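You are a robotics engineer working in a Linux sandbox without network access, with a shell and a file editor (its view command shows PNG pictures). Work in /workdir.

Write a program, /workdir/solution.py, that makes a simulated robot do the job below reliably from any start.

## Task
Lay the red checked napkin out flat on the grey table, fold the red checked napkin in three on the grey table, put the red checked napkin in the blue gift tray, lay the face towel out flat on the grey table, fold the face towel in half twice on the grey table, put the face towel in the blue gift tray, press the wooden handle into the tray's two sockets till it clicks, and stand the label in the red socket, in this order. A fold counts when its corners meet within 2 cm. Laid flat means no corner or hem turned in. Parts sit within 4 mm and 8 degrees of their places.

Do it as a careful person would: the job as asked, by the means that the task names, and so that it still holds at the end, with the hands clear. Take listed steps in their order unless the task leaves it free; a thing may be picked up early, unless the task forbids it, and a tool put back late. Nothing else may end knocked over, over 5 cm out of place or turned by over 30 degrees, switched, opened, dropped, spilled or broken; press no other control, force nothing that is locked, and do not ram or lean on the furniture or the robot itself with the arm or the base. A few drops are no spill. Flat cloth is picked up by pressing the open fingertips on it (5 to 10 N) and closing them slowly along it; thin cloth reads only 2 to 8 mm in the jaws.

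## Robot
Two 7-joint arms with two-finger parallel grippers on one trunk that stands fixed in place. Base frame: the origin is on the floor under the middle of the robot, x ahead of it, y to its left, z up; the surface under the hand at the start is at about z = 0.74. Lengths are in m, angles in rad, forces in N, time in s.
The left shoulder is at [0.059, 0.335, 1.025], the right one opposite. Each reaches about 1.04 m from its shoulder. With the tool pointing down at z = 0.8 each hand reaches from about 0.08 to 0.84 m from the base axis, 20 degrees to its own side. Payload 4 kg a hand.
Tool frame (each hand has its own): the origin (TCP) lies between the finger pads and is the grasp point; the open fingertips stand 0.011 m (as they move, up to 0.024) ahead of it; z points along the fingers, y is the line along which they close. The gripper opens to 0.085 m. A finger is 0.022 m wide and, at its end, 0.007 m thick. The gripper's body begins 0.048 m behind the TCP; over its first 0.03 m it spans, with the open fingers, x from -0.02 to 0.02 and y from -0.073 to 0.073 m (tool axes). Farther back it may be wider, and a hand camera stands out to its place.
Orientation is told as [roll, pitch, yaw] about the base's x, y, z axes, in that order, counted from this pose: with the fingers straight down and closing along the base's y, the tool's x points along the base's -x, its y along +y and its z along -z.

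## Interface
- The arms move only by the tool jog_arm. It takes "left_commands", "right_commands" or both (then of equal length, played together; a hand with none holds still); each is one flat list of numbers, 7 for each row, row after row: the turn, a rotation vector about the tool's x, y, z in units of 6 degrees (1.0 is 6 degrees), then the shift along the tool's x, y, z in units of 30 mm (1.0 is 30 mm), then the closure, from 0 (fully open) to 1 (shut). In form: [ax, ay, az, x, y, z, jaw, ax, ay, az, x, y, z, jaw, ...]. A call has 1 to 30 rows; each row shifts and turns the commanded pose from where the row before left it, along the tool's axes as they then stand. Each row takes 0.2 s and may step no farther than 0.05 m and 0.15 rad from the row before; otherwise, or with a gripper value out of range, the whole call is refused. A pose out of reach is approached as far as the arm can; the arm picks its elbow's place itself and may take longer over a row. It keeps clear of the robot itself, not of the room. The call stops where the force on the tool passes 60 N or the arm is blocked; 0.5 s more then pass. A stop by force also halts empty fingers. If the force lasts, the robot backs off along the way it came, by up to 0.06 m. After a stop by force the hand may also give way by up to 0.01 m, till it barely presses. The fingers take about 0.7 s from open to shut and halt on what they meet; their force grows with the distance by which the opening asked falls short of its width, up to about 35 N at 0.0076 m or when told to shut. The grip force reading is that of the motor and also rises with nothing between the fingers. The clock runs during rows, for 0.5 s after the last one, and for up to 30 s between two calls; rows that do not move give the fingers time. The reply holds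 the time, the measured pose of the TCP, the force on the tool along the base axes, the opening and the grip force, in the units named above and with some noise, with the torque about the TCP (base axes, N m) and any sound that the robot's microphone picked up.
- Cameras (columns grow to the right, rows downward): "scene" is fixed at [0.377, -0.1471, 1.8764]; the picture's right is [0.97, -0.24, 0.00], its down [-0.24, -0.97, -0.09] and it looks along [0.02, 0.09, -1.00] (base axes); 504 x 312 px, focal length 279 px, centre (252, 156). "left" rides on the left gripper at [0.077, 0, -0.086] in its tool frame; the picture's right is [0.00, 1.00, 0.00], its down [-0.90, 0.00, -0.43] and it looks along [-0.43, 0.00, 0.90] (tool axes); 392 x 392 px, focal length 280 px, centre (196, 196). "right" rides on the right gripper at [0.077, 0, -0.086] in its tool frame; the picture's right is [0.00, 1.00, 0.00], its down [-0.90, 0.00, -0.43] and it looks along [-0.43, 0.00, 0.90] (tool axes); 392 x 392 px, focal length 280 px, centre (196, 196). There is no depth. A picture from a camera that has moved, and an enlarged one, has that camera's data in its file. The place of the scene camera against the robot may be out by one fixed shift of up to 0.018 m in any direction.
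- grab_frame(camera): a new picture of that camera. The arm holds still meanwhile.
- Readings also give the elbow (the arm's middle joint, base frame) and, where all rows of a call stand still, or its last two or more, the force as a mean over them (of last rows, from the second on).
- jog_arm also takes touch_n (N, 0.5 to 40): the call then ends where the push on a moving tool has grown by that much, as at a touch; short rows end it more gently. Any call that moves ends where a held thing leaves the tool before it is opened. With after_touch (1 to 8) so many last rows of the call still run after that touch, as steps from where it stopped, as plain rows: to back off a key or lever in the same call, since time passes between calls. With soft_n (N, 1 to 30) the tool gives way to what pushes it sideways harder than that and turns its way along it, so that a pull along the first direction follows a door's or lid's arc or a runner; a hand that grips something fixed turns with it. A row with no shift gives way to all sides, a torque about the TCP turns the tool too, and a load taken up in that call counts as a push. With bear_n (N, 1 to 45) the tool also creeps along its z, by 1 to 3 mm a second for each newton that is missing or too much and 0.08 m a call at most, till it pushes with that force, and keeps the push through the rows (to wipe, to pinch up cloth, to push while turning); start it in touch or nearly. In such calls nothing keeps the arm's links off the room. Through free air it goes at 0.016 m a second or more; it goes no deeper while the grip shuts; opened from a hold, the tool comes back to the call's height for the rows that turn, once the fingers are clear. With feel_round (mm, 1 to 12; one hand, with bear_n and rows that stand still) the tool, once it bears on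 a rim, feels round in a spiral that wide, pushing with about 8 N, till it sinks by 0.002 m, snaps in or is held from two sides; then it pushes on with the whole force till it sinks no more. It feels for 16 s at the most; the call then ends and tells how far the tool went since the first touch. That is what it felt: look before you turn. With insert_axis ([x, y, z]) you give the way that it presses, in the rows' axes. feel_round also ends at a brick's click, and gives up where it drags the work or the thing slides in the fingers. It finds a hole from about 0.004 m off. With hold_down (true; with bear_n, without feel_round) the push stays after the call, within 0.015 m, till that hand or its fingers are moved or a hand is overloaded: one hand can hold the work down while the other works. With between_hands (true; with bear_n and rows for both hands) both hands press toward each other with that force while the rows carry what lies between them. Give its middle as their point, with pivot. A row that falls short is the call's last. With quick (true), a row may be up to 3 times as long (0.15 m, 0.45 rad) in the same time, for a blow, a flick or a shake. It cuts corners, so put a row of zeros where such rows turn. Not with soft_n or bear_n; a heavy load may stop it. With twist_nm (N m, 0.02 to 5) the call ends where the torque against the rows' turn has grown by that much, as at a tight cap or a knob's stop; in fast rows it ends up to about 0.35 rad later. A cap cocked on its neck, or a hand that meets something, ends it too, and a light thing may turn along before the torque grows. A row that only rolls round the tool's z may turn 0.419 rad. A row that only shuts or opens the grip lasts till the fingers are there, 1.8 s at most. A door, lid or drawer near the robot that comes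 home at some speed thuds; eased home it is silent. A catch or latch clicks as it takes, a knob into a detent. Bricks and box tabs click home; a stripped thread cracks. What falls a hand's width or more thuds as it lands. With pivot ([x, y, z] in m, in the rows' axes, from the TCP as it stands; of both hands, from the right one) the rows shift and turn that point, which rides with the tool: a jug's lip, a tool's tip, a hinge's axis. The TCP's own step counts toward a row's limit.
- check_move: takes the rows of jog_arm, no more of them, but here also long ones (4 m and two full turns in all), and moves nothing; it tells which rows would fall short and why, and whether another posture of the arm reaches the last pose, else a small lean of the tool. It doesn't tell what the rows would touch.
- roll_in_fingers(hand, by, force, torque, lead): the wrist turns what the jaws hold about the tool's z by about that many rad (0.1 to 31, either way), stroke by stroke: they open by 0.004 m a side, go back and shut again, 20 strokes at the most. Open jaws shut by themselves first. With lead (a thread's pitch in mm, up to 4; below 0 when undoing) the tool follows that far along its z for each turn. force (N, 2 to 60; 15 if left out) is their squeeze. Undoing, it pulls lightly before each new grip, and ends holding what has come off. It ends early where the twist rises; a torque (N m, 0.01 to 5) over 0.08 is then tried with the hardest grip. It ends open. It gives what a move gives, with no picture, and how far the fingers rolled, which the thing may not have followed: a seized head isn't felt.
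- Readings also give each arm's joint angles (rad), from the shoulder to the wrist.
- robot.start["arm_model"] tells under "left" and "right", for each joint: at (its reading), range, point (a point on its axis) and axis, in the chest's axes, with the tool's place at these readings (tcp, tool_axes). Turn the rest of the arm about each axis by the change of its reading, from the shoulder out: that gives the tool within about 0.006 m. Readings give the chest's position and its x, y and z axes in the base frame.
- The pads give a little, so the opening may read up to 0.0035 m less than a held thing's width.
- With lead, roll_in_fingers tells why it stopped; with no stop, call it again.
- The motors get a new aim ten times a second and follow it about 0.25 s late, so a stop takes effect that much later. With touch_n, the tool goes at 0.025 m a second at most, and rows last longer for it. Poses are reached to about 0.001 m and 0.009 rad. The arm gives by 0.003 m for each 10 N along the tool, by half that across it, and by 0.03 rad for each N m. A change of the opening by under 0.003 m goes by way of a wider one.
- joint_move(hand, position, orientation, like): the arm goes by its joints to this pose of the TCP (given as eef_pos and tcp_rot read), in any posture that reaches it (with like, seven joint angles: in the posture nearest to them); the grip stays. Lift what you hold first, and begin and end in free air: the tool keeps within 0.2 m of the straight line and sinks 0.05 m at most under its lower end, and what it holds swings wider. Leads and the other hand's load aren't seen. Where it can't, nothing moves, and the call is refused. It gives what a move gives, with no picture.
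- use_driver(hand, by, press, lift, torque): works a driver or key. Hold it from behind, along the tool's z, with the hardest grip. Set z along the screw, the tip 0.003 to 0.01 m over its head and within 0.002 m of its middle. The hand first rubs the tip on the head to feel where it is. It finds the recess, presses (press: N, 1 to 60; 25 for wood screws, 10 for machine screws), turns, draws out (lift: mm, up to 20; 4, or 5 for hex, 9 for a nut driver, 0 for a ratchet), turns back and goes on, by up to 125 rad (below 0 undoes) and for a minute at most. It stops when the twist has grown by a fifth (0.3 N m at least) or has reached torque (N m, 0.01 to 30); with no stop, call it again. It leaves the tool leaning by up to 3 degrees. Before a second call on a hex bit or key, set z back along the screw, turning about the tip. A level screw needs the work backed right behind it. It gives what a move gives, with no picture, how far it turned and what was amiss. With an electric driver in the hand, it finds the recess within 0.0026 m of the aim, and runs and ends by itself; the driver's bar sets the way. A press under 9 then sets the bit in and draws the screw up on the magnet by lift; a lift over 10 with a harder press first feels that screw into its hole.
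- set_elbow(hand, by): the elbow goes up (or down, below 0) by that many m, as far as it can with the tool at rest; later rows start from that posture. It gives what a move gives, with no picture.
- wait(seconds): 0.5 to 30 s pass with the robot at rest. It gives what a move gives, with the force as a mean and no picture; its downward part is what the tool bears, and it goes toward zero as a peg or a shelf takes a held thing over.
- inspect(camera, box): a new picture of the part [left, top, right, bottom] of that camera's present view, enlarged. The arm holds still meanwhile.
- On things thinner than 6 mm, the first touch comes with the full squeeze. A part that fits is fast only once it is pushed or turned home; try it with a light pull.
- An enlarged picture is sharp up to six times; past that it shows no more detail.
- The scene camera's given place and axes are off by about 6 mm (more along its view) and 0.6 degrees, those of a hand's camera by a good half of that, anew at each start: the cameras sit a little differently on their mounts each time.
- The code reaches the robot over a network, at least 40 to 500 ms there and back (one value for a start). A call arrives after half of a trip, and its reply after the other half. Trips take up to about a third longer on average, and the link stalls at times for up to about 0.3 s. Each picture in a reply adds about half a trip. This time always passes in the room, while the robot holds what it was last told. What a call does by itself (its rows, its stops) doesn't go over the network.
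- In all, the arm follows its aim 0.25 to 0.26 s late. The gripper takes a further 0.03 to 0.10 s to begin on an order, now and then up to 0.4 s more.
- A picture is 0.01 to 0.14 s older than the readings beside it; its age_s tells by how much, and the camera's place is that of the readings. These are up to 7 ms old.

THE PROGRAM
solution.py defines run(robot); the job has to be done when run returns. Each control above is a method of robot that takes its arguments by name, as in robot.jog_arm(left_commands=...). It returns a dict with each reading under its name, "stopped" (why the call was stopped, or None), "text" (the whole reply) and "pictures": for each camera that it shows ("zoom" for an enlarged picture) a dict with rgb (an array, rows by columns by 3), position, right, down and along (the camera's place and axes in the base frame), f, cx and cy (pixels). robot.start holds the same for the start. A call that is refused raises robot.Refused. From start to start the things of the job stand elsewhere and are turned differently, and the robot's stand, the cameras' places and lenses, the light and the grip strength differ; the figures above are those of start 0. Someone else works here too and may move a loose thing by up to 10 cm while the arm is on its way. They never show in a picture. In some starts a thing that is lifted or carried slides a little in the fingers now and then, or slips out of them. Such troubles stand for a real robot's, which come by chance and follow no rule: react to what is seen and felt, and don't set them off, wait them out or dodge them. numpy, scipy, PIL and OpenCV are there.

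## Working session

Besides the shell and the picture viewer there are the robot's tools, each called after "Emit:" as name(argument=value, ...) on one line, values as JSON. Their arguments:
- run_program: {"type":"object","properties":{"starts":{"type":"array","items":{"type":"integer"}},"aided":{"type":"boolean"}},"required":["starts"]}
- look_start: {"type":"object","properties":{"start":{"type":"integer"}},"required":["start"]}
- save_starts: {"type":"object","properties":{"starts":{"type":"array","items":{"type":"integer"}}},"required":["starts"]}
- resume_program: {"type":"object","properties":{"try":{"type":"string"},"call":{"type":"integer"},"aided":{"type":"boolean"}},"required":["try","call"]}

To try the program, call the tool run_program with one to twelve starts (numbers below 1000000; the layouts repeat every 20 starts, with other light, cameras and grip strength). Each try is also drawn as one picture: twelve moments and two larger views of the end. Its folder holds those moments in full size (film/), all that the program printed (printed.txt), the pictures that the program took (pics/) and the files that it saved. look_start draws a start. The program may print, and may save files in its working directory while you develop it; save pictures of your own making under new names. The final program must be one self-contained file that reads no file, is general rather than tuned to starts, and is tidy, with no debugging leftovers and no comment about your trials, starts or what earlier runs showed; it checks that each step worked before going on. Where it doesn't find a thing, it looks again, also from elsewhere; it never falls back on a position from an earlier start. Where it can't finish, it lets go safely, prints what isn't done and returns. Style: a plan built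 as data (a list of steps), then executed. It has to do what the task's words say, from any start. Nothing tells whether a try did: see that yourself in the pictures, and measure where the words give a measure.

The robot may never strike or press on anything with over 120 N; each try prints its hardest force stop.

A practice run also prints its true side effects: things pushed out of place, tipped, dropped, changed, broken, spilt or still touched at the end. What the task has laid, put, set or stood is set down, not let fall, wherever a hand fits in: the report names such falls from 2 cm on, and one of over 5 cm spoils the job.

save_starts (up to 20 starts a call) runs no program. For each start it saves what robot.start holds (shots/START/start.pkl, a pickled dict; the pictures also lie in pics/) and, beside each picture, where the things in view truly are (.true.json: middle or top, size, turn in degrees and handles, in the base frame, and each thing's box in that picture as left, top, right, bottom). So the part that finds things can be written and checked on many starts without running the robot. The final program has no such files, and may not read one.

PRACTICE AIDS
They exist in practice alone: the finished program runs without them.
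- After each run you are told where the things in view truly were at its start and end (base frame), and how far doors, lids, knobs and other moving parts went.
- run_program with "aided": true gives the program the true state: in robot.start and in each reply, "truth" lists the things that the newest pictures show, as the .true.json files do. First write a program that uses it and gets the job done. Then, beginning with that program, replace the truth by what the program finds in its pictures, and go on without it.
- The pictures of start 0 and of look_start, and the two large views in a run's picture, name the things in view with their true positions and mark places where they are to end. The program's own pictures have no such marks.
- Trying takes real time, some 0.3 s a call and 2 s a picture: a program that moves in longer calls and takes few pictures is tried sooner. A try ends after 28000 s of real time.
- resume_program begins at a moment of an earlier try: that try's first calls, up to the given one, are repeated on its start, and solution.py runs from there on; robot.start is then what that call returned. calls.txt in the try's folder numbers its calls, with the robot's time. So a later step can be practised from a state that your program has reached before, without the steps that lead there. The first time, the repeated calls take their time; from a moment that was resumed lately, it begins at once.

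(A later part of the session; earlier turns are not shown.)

Emit:
run_program(starts=[0,1,2,5,3,6,7,9,12,18], aided=true)

```text
start 0: the program ran to its end; ended at 113 s after 54 calls; force stops 0; side effects: none; picture: runs/009_start0/film.png
truly, at the start (base frame, m): red checked napkin middle [0.412, 0.218, 0.767]; grey table top [0.605, -0.1, 0.74], turned -90.0 degrees; blue gift tray top [0.5, -0.415, 0.743], turned -90.0 degrees; face towel middle [0.636, 0.221, 0.76]; label middle [0.584, 0.062, 0.79], turned -76.0 degrees; tray handle middle [0.62, -0.093, 0.819], turned -76.0 degrees; woven table mat middle [0.394, 0.215, 0.741], turned -89.0 degrees; woven table mat middle [0.631, 0.247, 0.741], turned -86.0 degrees; trimmings holder middle [0.617, -0.069, 0.752], turned -76.0 degrees; gift tray middle [0.492, -0.415, 0.769], turned -90.0 degrees
truly, at the end (base frame, m): red checked napkin middle [0.411, 0.218, 0.764]; grey table top [0.605, -0.1, 0.74], turned -90.0 degrees; blue gift tray top [0.5, -0.415, 0.743], turned -90.0 degrees; face towel middle [0.467, 0.009, 0.748]; label middle [0.725, 0.047, 0.79], turned -80.0 degrees; tray handle middle [0.722, -0.111, 0.818], turned -90.0 degrees; woven table mat middle [0.394, 0.215, 0.741], turned -89.0 degrees; woven table mat middle [0.631, 0.247, 0.741], turned -86.0 degrees

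start 1: the program crashed; ended at 24 s after 12 calls; force stops 0; side effects: gift towel is still touched; picture: runs/009_start1/film.png
truly, at the start (base frame, m): red checked napkin middle [0.41, 0.22, 0.767]; grey table top [0.605, -0.1, 0.74], turned -90.0 degrees; blue gift tray top [0.5, -0.415, 0.743], turned -90.0 degrees; face towel middle [0.636, 0.224, 0.761]; label middle [0.631, 0.026, 0.79], turned -80.0 degrees; tray handle middle [0.655, -0.131, 0.819], turned -80.0 degrees; woven table mat middle [0.403, 0.22, 0.741], turned -96.0 degrees; woven table mat middle [0.625, 0.217, 0.741], turned -93.0 degrees; gift tray middle [0.492, -0.415, 0.769], turned -90.0 degrees; trimmings holder middle [0.654, -0.107, 0.752], turned -80.0 degrees
truly, at the end (base frame, m): red checked napkin middle [0.41, 0.22, 0.767]; grey table top [0.605, -0.1, 0.74], turned -90.0 degrees; blue gift tray top [0.5, -0.415, 0.743], turned -90.0 degrees; face towel middle [0.659, 0.123, 0.802]; label middle [0.725, 0.025, 0.79], turned -90.0 degrees; tray handle middle [0.722, -0.133, 0.818], turned -90.0 degrees; woven table mat middle [0.625, 0.217, 0.741], turned -93.0 degrees; trimmings holder middle [0.728, -0.109, 0.752], turned -90.0 degrees; gift tray middle [0.492, -0.415, 0.769], turned -90.0 degrees; woven caddy middle [0.84, 0.39, 0.795], turned -86.0 degrees; woven table mat middle [0.403, 0.22, 0.741], turned -96.0 degrees
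Traceback (most recent call last):
  File "solution.py", line 528, in run
    trail=W.hang_and_lay(cloth,c.at,c.inward,k%2)
  File "solution.py", line 427, in hang_and_lay
    arms.play({"left": [shifted(start, dz=d) for d in (0.06, -0.02, 0.06, -0.02, 0.06, 0, 0)]}, quick=True)
    ~~~~~~~~~^^^^^^^^^^^^^^^^^^^^^^^^^^^^^^^^^^^^^^^^^^^^^^^^^^^^^^^^^^^^^^^^^^^^^^^^^^^^^^^^^^^^^^^^^^^^^^
  File "solution.py", line 103, in play
    reply = self.note(self.robot.jog_arm(**commands, **options))
                      ~~~~~~~~~~~~~~~~~~^^^^^^^^^^^^^^^^^^^^^^^
Refused: row 1 steps farther than a row can; nothing moved

start 2: the program ran to its end; ended at 107 s after 54 calls; force stops 0; side effects: none; picture: runs/009_start2/film.png
truly, at the start (base frame, m): red checked napkin middle [0.416, 0.217, 0.766]; grey table top [0.605, -0.1, 0.74], turned -90.0 degrees; blue gift tray top [0.5, -0.415, 0.743], turned -90.0 degrees; face towel middle [0.637, 0.221, 0.759]; label middle [0.664, 0.01, 0.79], turned -66.0 degrees; tray handle middle [0.725, -0.136, 0.819], turned -66.0 degrees; gift tray middle [0.492, -0.415, 0.769], turned -90.0 degrees; woven table mat middle [0.387, 0.156, 0.741], turned -88.0 degrees; trimmings holder middle [0.719, -0.113, 0.752], turned -66.0 degrees; woven table mat middle [0.649, 0.163, 0.741], turned -98.0 degrees
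truly, at the end (base frame, m): red checked napkin middle [0.406, 0.226, 0.765]; grey table top [0.605, -0.1, 0.74], turned -90.0 degrees; blue gift tray top [0.5, -0.415, 0.743], turned -90.0 degrees; face towel middle [0.436, 0.049, 0.754]; label middle [0.705, 0.025, 0.79], turned -73.0 degrees; tray handle middle [0.746, -0.127, 0.818], turned -74.0 degrees; woven table mat middle [0.386, 0.156, 0.741], turned -88.0 degrees; woven table mat middle [0.649, 0.163, 0.741], turned -98.0 degrees

start 5: the program crashed; ended at 24 s after 12 calls; force stops 0; side effects: gift towel is still touched; picture: runs/009_start5/film.png
truly, at the start (base frame, m): red checked napkin middle [0.413, 0.225, 0.768]; grey table top [0.605, -0.1, 0.74], turned -90.0 degrees; blue gift tray top [0.5, -0.415, 0.743], turned -90.0 degrees; face towel middle [0.636, 0.222, 0.76]; label middle [0.663, 0.043, 0.79], turned -114.0 degrees; tray handle middle [0.597, -0.102, 0.819], turned -114.0 degrees; trimmings holder middle [0.609, -0.081, 0.752], turned -114.0 degrees; gift tray middle [0.492, -0.415, 0.769], turned -90.0 degrees; woven table mat middle [0.383, 0.155, 0.741], turned -89.0 degrees; woven table mat middle [0.595, 0.257, 0.741], turned -91.0 degrees
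truly, at the end (base frame, m): red checked napkin middle [0.413, 0.225, 0.768]; grey table top [0.605, -0.1, 0.74], turned -90.0 degrees; blue gift tray top [0.5, -0.415, 0.743], turned -90.0 degrees; face towel middle [0.665, 0.142, 0.789]; label middle [0.726, 0.024, 0.79], turned -90.0 degrees; tray handle middle [0.723, -0.133, 0.818], turned -90.0 degrees; trimmings holder middle [0.729, -0.109, 0.752], turned -90.0 degrees; woven table mat middle [0.595, 0.257, 0.741], turned -91.0 degrees; gift tray middle [0.492, -0.415, 0.769], turned -90.0 degrees; woven caddy middle [0.84, 0.39, 0.795], turned -86.0 degrees; woven table mat middle [0.383, 0.155, 0.741], turned -89.0 degrees
Traceback (most recent call last):
  File "solution.py", line 528, in run
    trail=W.hang_and_lay(cloth,c.at,c.inward,k%2)
  File "solution.py", line 427, in hang_and_lay
    arms.play({"left": [shifted(start, dz=d) for d in (0.06, -0.02, 0.06, -0.02, 0.06, 0, 0)]}, quick=True)
    ~~~~~~~~~^^^^^^^^^^^^^^^^^^^^^^^^^^^^^^^^^^^^^^^^^^^^^^^^^^^^^^^^^^^^^^^^^^^^^^^^^^^^^^^^^^^^^^^^^^^^^^
  File "solution.py", line 103, in play
    reply = self.note(self.robot.jog_arm(**commands, **options))
                      ~~~~~~~~~~~~~~~~~~^^^^^^^^^^^^^^^^^^^^^^^
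Refused: row 1 steps farther than a row can; nothing moved

start 3: the program ran to its end; ended at 121 s after 57 calls; force stops 0; side effects: none; picture: runs/009_start3/film.png
truly, at the start (base frame, m): red checked napkin middle [0.412, 0.22, 0.768]; grey table top [0.605, -0.1, 0.74], turned -90.0 degrees; blue gift tray top [0.5, -0.415, 0.743], turned -90.0 degrees; face towel middle [0.638, 0.22, 0.76]; label middle [0.722, 0.054, 0.79], turned -98.0 degrees; tray handle middle [0.698, -0.103, 0.819], turned -98.0 degrees; woven table mat middle [0.624, 0.253, 0.741], turned -88.0 degrees; woven table mat middle [0.396, 0.236, 0.741], turned -95.0 degrees; trimmings holder middle [0.704, -0.079, 0.752], turned -98.0 degrees; gift tray middle [0.492, -0.415, 0.769], turned -90.0 degrees
truly, at the end (base frame, m): red checked napkin middle [0.449, 0.0, 0.748]; grey table top [0.605, -0.1, 0.74], turned -90.0 degrees; blue gift tray top [0.5, -0.415, 0.743], turned -90.0 degrees; face towel middle [0.638, 0.22, 0.76]; label middle [0.728, 0.052, 0.79], turned -91.0 degrees; tray handle middle [0.723, -0.106, 0.818], turned -91.0 degrees; woven table mat middle [0.396, 0.238, 0.741], turned -94.0 degrees; woven table mat middle [0.624, 0.253, 0.741], turned -88.0 degrees

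start 6: the program ran to its end; ended at 117 s after 54 calls; force stops 0; side effects: none; picture: runs/009_start6/film.png
truly, at the start (base frame, m): red checked napkin middle [0.411, 0.219, 0.767]; grey table top [0.605, -0.1, 0.74], turned -90.0 degrees; blue gift tray top [0.5, -0.415, 0.743], turned -90.0 degrees; face towel middle [0.637, 0.22, 0.759]; label middle [0.555, 0.065, 0.79], turned -82.0 degrees; tray handle middle [0.575, -0.092, 0.819], turned -82.0 degrees; woven table mat middle [0.396, 0.118, 0.741], turned -82.0 degrees; trimmings holder middle [0.575, -0.068, 0.752], turned -82.0 degrees; gift tray middle [0.492, -0.415, 0.769], turned -90.0 degrees; woven table mat middle [0.654, 0.216, 0.741], turned -93.0 degrees
truly, at the end (base frame, m): red checked napkin middle [0.437, -0.092, 0.746]; grey table top [0.605, -0.1, 0.74], turned -90.0 degrees; blue gift tray top [0.5, -0.415, 0.743], turned -90.0 degrees; face towel middle [0.637, 0.22, 0.759]; label middle [0.725, 0.034, 0.79], turned -89.0 degrees; tray handle middle [0.723, -0.123, 0.818], turned -90.0 degrees; woven table mat middle [0.396, 0.118, 0.741], turned -82.0 degrees; woven table mat middle [0.654, 0.216, 0.741], turned -93.0 degrees

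start 7: the program crashed; ended at 30 s after 12 calls; force stops 0; side effects: none; picture: runs/009_start7/film.png
truly, at the start (base frame, m): red checked napkin middle [0.401, 0.225, 0.764]; grey table top [0.605, -0.1, 0.74], turned -90.0 degrees; blue gift tray top [0.5, -0.415, 0.743], turned -90.0 degrees; face towel middle [0.636, 0.224, 0.762]; label middle [0.648, 0.065, 0.79], turned -92.0 degrees; tray handle middle [0.638, -0.094, 0.819], turned -92.0 degrees; trimmings holder middle [0.642, -0.07, 0.752], turned -92.0 degrees; woven table mat middle [0.387, 0.127, 0.741], turned -90.0 degrees; gift tray middle [0.492, -0.415, 0.769], turned -90.0 degrees; woven table mat middle [0.651, 0.221, 0.741], turned -98.0 degrees
truly, at the end (base frame, m): red checked napkin middle [0.406, 0.231, 0.762]; grey table top [0.605, -0.1, 0.74], turned -90.0 degrees; blue gift tray top [0.5, -0.415, 0.743], turned -90.0 degrees; face towel middle [0.636, 0.224, 0.762]; label middle [0.726, 0.043, 0.79], turned -90.0 degrees; tray handle middle [0.726, -0.115, 0.819], turned -90.0 degrees; woven table mat middle [0.387, 0.127, 0.741], turned -90.0 degrees; woven table mat middle [0.651, 0.221, 0.741], turned -98.0 degrees; gift tray middle [0.492, -0.415, 0.769], turned -90.0 degrees; woven caddy middle [0.84, 0.39, 0.795], turned -86.0 degrees
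Traceback (most recent call last):
  File "solution.py", line 528, in run
    trail=W.hang_and_lay(cloth,c.at,c.inward,k%2)
  File "solution.py", line 427, in hang_and_lay
    arms.play({"left": [shifted(start, dz=d) for d in (0.06, -0.02, 0.06, -0.02, 0.06, 0, 0)]}, quick=True)
    ~~~~~~~~~^^^^^^^^^^^^^^^^^^^^^^^^^^^^^^^^^^^^^^^^^^^^^^^^^^^^^^^^^^^^^^^^^^^^^^^^^^^^^^^^^^^^^^^^^^^^^^
  File "solution.py", line 103, in play
    reply = self.note(self.robot.jog_arm(**commands, **options))
                      ~~~~~~~~~~~~~~~~~~^^^^^^^^^^^^^^^^^^^^^^^
Refused: row 1 steps farther than a row can; nothing moved

start 9: the program ran to its end; ended at 122 s after 57 calls; force stops 0; side effects: none; picture: runs/009_start9/film.png
truly, at the start (base frame, m): red checked napkin middle [0.409, 0.225, 0.765]; grey table top [0.605, -0.1, 0.74], turned -90.0 degrees; blue gift tray top [0.5, -0.415, 0.743], turned -90.0 degrees; face towel middle [0.636, 0.224, 0.762]; label middle [0.52, 0.059, 0.79], turned -75.0 degrees; tray handle middle [0.559, -0.095, 0.819], turned -75.0 degrees; woven table mat middle [0.403, 0.247, 0.741], turned -97.0 degrees; woven table mat middle [0.633, 0.237, 0.741], turned -92.0 degrees; trimmings holder middle [0.556, -0.071, 0.752], turned -75.0 degrees; gift tray middle [0.492, -0.415, 0.769], turned -90.0 degrees; woven caddy middle [0.84, 0.39, 0.795], turned -86.0 degrees
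truly, at the end (base frame, m): red checked napkin middle [0.486, -0.026, 0.748]; grey table top [0.605, -0.1, 0.74], turned -90.0 degrees; blue gift tray top [0.5, -0.415, 0.743], turned -90.0 degrees; face towel middle [0.636, 0.224, 0.762]; label middle [0.725, 0.037, 0.79], turned -90.0 degrees; tray handle middle [0.722, -0.121, 0.818], turned -90.0 degrees; woven table mat middle [0.403, 0.248, 0.741], turned -97.0 degrees; woven table mat middle [0.633, 0.237, 0.741], turned -92.0 degrees

start 12: the program ran to its end; ended at 111 s after 51 calls; force stops 0; side effects: none; picture: runs/009_start12/film.png
truly, at the start (base frame, m): red checked napkin middle [0.412, 0.22, 0.766]; grey table top [0.605, -0.1, 0.74], turned -90.0 degrees; blue gift tray top [0.5, -0.415, 0.743], turned -90.0 degrees; face towel middle [0.635, 0.224, 0.761]; label middle [0.728, 0.026, 0.79], turned -92.0 degrees; tray handle middle [0.719, -0.133, 0.819], turned -92.0 degrees; woven table mat middle [0.621, 0.204, 0.741], turned -85.0 degrees; woven table mat middle [0.402, 0.135, 0.741], turned -89.0 degrees; gift tray middle [0.492, -0.415, 0.769], turned -90.0 degrees; trimmings holder middle [0.723, -0.109, 0.752], turned -92.0 degrees; woven caddy middle [0.84, 0.39, 0.795], turned -86.0 degrees
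truly, at the end (base frame, m): red checked napkin middle [0.444, 0.008, 0.748]; grey table top [0.605, -0.1, 0.74], turned -90.0 degrees; blue gift tray top [0.5, -0.415, 0.743], turned -90.0 degrees; face towel middle [0.635, 0.224, 0.761]; label middle [0.728, 0.026, 0.79], turned -92.0 degrees; tray handle middle [0.719, -0.133, 0.819], turned -92.0 degrees; woven table mat middle [0.402, 0.135, 0.741], turned -89.0 degrees; woven table mat middle [0.621, 0.204, 0.741], turned -85.0 degrees

start 18: the program ran to its end; ended at 110 s after 55 calls; force stops 0; side effects: none; picture: runs/009_start18/film.png
truly, at the start (base frame, m): red checked napkin middle [0.407, 0.22, 0.768]; grey table top [0.605, -0.1, 0.74], turned -90.0 degrees; blue gift tray top [0.5, -0.415, 0.743], turned -90.0 degrees; face towel middle [0.635, 0.224, 0.762]; label middle [0.607, 0.035, 0.79], turned -115.0 degrees; tray handle middle [0.537, -0.108, 0.819], turned -115.0 degrees; trimmings holder middle [0.55, -0.087, 0.752], turned -115.0 degrees; woven table mat middle [0.407, 0.2, 0.741], turned -89.0 degrees; woven table mat middle [0.631, 0.213, 0.741], turned -92.0 degrees; gift tray middle [0.492, -0.415, 0.769], turned -90.0 degrees
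truly, at the end (base frame, m): red checked napkin middle [0.464, -0.069, 0.747]; grey table top [0.605, -0.1, 0.74], turned -90.0 degrees; blue gift tray top [0.5, -0.415, 0.743], turned -90.0 degrees; face towel middle [0.635, 0.224, 0.762]; label middle [0.725, 0.023, 0.79], turned -89.0 degrees; tray handle middle [0.721, -0.135, 0.818], turned -90.0 degrees; woven table mat middle [0.407, 0.2, 0.741], turned -89.0 degrees; woven table mat middle [0.631, 0.213, 0.741], turned -92.0 degrees
```

```bash
cd /workdir && ls && ls src runs && cat build.sh && cat src/10_core.py src/20_view.py
```

```text
__pycache__
body.py
build.sh
dv.py
lib0.py
mont.py
pics
runs
shots
sol.py
solution.py
src
start0
t1.py
t2.py
t3.py
t4.py
tmp
runs:
002_start1
003_start0
004_start0
005_start0
005_start1
005_start3
006_start1
006_start6
007_start3
008_start0
008_start13
008_start15
008_start16
008_start18
008_start2
008_start31
008_start47
008_start5
008_start54
008_start6
008_start9
009_start0
009_start1
009_start12
009_start18
009_start2
009_start3
009_start5
009_start6
009_start7
009_start9

src:
10_core.py
20_view.py
30_outline.py
50_cloth.py
90_dev.py
#!/bin/bash
# usage: build.sh body.py  -> solution.py and sol.py
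cat src/[1-8]*.py src/90_dev.py > sol.py
[ -n "$1" ] && cat sol.py $1 > solution.py
python3 -m py_compile sol.py solution.py
import cv2
import numpy as np
from scipy import ndimage, optimize
from scipy.spatial.transform import Rotation

HANDS = ("left", "right")
SIDE = {"left": 1.0, "right": -1.0}
TOOL_DOWN = np.diag([-1.0, 1.0, -1.0])
FULL_OPENING = 0.0853
QUARTER = np.pi / 2
GIVE = np.array([0.00015, 0.00015, 0.0003])   # m the arm yields for each newton


class StepFailed(Exception):
    """A step of the plan could not be brought to its end."""


# ------------------------------------------------------------------ geometry

def unit(v):
    v = np.asarray(v, float)
    return v / max(np.linalg.norm(v), 1e-12)


def heading(angle):
    return np.array([np.cos(angle), np.sin(angle)])


def bearing(v):
    return float(np.arctan2(v[1], v[0]))


def left_of(v):
    return np.array([-v[1], v[0]])


def nearest_turn(angle, to, period=2 * np.pi):
    """The angle plus the multiple of the period that lies nearest to `to`."""
    return to + (angle - to + period / 2) % period - period / 2


def pose(xy, z, yaw=0.0, pitch=0.0, roll=0.0):
    """A tool pose: position, then yaw (not wrapped, it tells the wrist's winding), pitch and roll."""
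    return np.array([xy[0], xy[1], z, yaw, pitch, roll], float)


def axes_of(p):
    return Rotation.from_euler("xyz", [p[5], p[4], p[3]]).as_matrix() @ TOOL_DOWN


def shifted(p, dx=0.0, dy=0.0, dz=0.0):
    return p + np.array([dx, dy, dz, 0, 0, 0])


def tip_reach(opening):
    """How far the fingertips stand ahead of the TCP at this opening."""
    return 0.024 - 0.013 * (opening / FULL_OPENING) ** 2.3


# -------------------------------------------------------------------- motion

class Arms:
    """Both arms, moved through way points given in the base frame."""

    def __init__(self, robot):
        self.robot = robot
        self.reading = robot.start
        self.aim = {h: np.zeros(6) for h in HANDS}
        self.aim = {h: self.measured(h) for h in HANDS}
        self.gap = {h: FULL_OPENING for h in HANDS}

    def measured(self, hand):
        roll, pitch, yaw = self.reading[hand + "_tcp_rot"]
        return np.r_[self.reading[hand + "_eef_pos"], nearest_turn(yaw, self.aim[hand][3]), pitch, roll]

    def opening(self, hand):
        return self.reading[hand + "_opening"]

    def force(self, hand):
        return np.array(self.reading[hand + "_ft_force"])

    def note(self, reply):
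        if "left_eef_pos" in reply:
            self.reading = reply
        return reply

    def play(self, tracks, gaps=None, **options):
        """Runs one row for each pose of the tracks; gaps holds each hand's opening, or one for each row."""
        count = len(next(iter(tracks.values())))
        rows = {}
        for hand, track in tracks.items():
            widths = np.broadcast_to((gaps or {}).get(hand, self.gap[hand]), count)
            before, rows[hand] = self.aim[hand], []
            for p, width in zip(track, widths):
                axes = axes_of(before)
                turn = Rotation.from_matrix(axes.T @ axes_of(p)).as_rotvec() / np.radians(6)
                shift = axes.T @ (p[:3] - before[:3]) / 0.03
                rows[hand].append([*turn, *shift, np.clip(1 - width / FULL_OPENING, 0, 1)])
                before = p
        for first in range(0, count, 30):
            last = min(first + 30, count) - 1
            commands = {h + "_commands": [float(v) for row in rows[h][first:last + 1] for v in row] for h in rows}
            reply = self.note(self.robot.jog_arm(**commands, **options))
            for hand, track in tracks.items():
                self.aim[hand] = np.array(track[last])
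                self.gap[hand] = FULL_OPENING * (1 - rows[hand][last][6])
            if reply["stopped"] or "bear_n" in options or "out of reach" in reply["text"]:
                for hand in tracks:
                    self.aim[hand] = shifted(self.measured(hand), *(-GIVE * self.force(hand)))
            if reply["stopped"]:
                break
        return reply

    def move(self, paths, gaps=None, speed=0.22, spin=0.7, **options):
        """Moves the hands together through their way points, slowing down toward the last one."""
        points = {h: np.vstack([self.aim[h], np.atleast_2d(p)]) for h, p in paths.items()}
        legs = np.max([np.maximum(np.linalg.norm(np.diff(p[:, :3], axis=0), axis=1) / speed,
                                  np.linalg.norm(np.diff(p[:, 3:], axis=0), axis=1) / spin)
                       for p in points.values()], axis=0)
        marks = np.r_[0, np.cumsum(np.maximum(legs, 1e-6))]
        weights = np.ones(int(np.ceil(marks[-1] / 0.2 + 0.35)))
        if len(weights) > 2:
            weights = np.r_[weights[1:], 0.65, 0.25]
        times = np.cumsum(weights) / weights.sum() * marks[-1]
        tracks = {h: np.column_stack([np.interp(times, marks, column) for column in p.T]) for h, p in points.items()}
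        return self.play(tracks, gaps, **options)

    def hold(self, gaps, rows=1, **options):
        """Rows that stand still and only work the fingers."""
        return self.play({h: [self.aim[h]] * rows for h in gaps}, gaps, **options)


# -------------------------------------------------------------------- vision

TABLE_Z = 0.74
TABLE_X, TABLE_Y = (0.28, 0.93), (-0.74, 0.54)
CELL = 0.001                                  # m for each cell of a map


class View:
    """A picture with its camera, and each pixel's colour told against the table's grey."""

    def __init__(self, picture):
        self.rgb = np.asarray(picture["rgb"], np.float32)
        self.eye = np.array(picture["position"], float)
        self.axes = Rotation.from_matrix(np.column_stack([picture[k] for k in ("right", "down", "along")])).as_matrix()
        self.f = picture["f"]
        self.centre = np.array([picture["cx"], picture["cy"]]) - 0.5
        self.free = np.ones(self.rgb.shape[:2], np.uint8)

    def blank_fingers(self, tool, opening):
        """Marks the pixels that the camera's own gripper covers."""
        for side in (1, -1):
            points = [(x, side * y, z) for x, z, ys in ((0.013, tip_reach(opening) + 0.001, (-0.002, 0.010)),
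                                                        (-0.013, tip_reach(opening) + 0.001, (-0.002, 0.010)),
                                                        (0.016, -0.035, (-0.006, 0.035)), (0.022, -0.07, (-0.06, 0.05)),
                                                        (-0.022, -0.07, (-0.06, 0.05)))
                      for y in opening / 2 + np.array(ys)]
            pixels = self.project(tool[:3] + np.array(points) @ axes_of(tool).T)
            cv2.fillConvexPoly(self.free, cv2.convexHull(np.clip(pixels, -5000, 5000).astype(np.int32)), 0)

    def project(self, points):
        local = (np.asarray(points, float) - self.eye) @ self.axes
        return self.centre + self.f * local[..., :2] / np.maximum(local[..., 2:], 1e-6)

    def ray(self, pixels):
        flat = (np.asarray(pixels, float) - self.centre) / self.f
        return np.concatenate([flat, np.ones(flat.shape[:-1] + (1,))], -1) @ self.axes.T

    def on_level(self, pixels, z):
        ray = self.ray(pixels)
        return (self.eye + ray * (z - self.eye[2]) / ray[..., 2:])[..., :2]


class Map:
    """A view laid out on a level plane: rows run along the base's x, columns along its y."""

    def __init__(self, view, z, xs=TABLE_X, ys=TABLE_Y):
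        self.view, self.z = view, z
        self.origin = np.array([xs[0], ys[0]])
        x, y = np.meshgrid(np.arange(xs[0], xs[1], CELL), np.arange(ys[0], ys[1], CELL), indexing="ij")
        pixels = view.project(np.stack([x, y, np.full_like(x, z)], -1)).astype(np.float32)
        self.seen = cv2.remap(view.free, pixels[..., 0], pixels[..., 1], cv2.INTER_NEAREST) > 0
        self.rgb = cv2.remap(view.rgb, pixels[..., 0], pixels[..., 1], cv2.INTER_LINEAR, borderMode=cv2.BORDER_REPLICATE)
        logs = np.log(cv2.GaussianBlur(self.rgb, (0, 0), 0.8) + 4)
        tones = np.stack([logs[..., 0] - logs[..., 1], logs[..., 1] - logs[..., 2], logs[..., 1]], -1)
        on_table = self.seen & (x > TABLE_X[0]) & (x < TABLE_X[1]) & (y > TABLE_Y[0]) & (y < TABLE_Y[1])
        grey = commonest(tones[on_table & (logs[..., 1] > 4.2) & (np.abs(tones[..., :2]).max(-1) < 0.25)])
        self.red, self.yellow, self.light = np.moveaxis(tones - grey, -1, 0)

    def place(self, cells):
        return self.origin + CELL * np.asarray(cells, float)

    def cell(self, xy):
        return (np.asarray(xy, float) - self.origin) / CELL


def commonest(tones):
    """The most frequent colour among these, with its median brightness."""
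    tones = tones[::7]
    if len(tones) < 20:
        return np.array([0.0, 0.0, 5.0])
    middle = np.median(tones, axis=0)
    for reach in (0.08, 0.05, 0.03, 0.03):
        near = np.linalg.norm(tones[:, :2] - middle[:2], axis=1) < reach
        if near.any():
            middle = np.median(tones[near], axis=0)
    return middle
```

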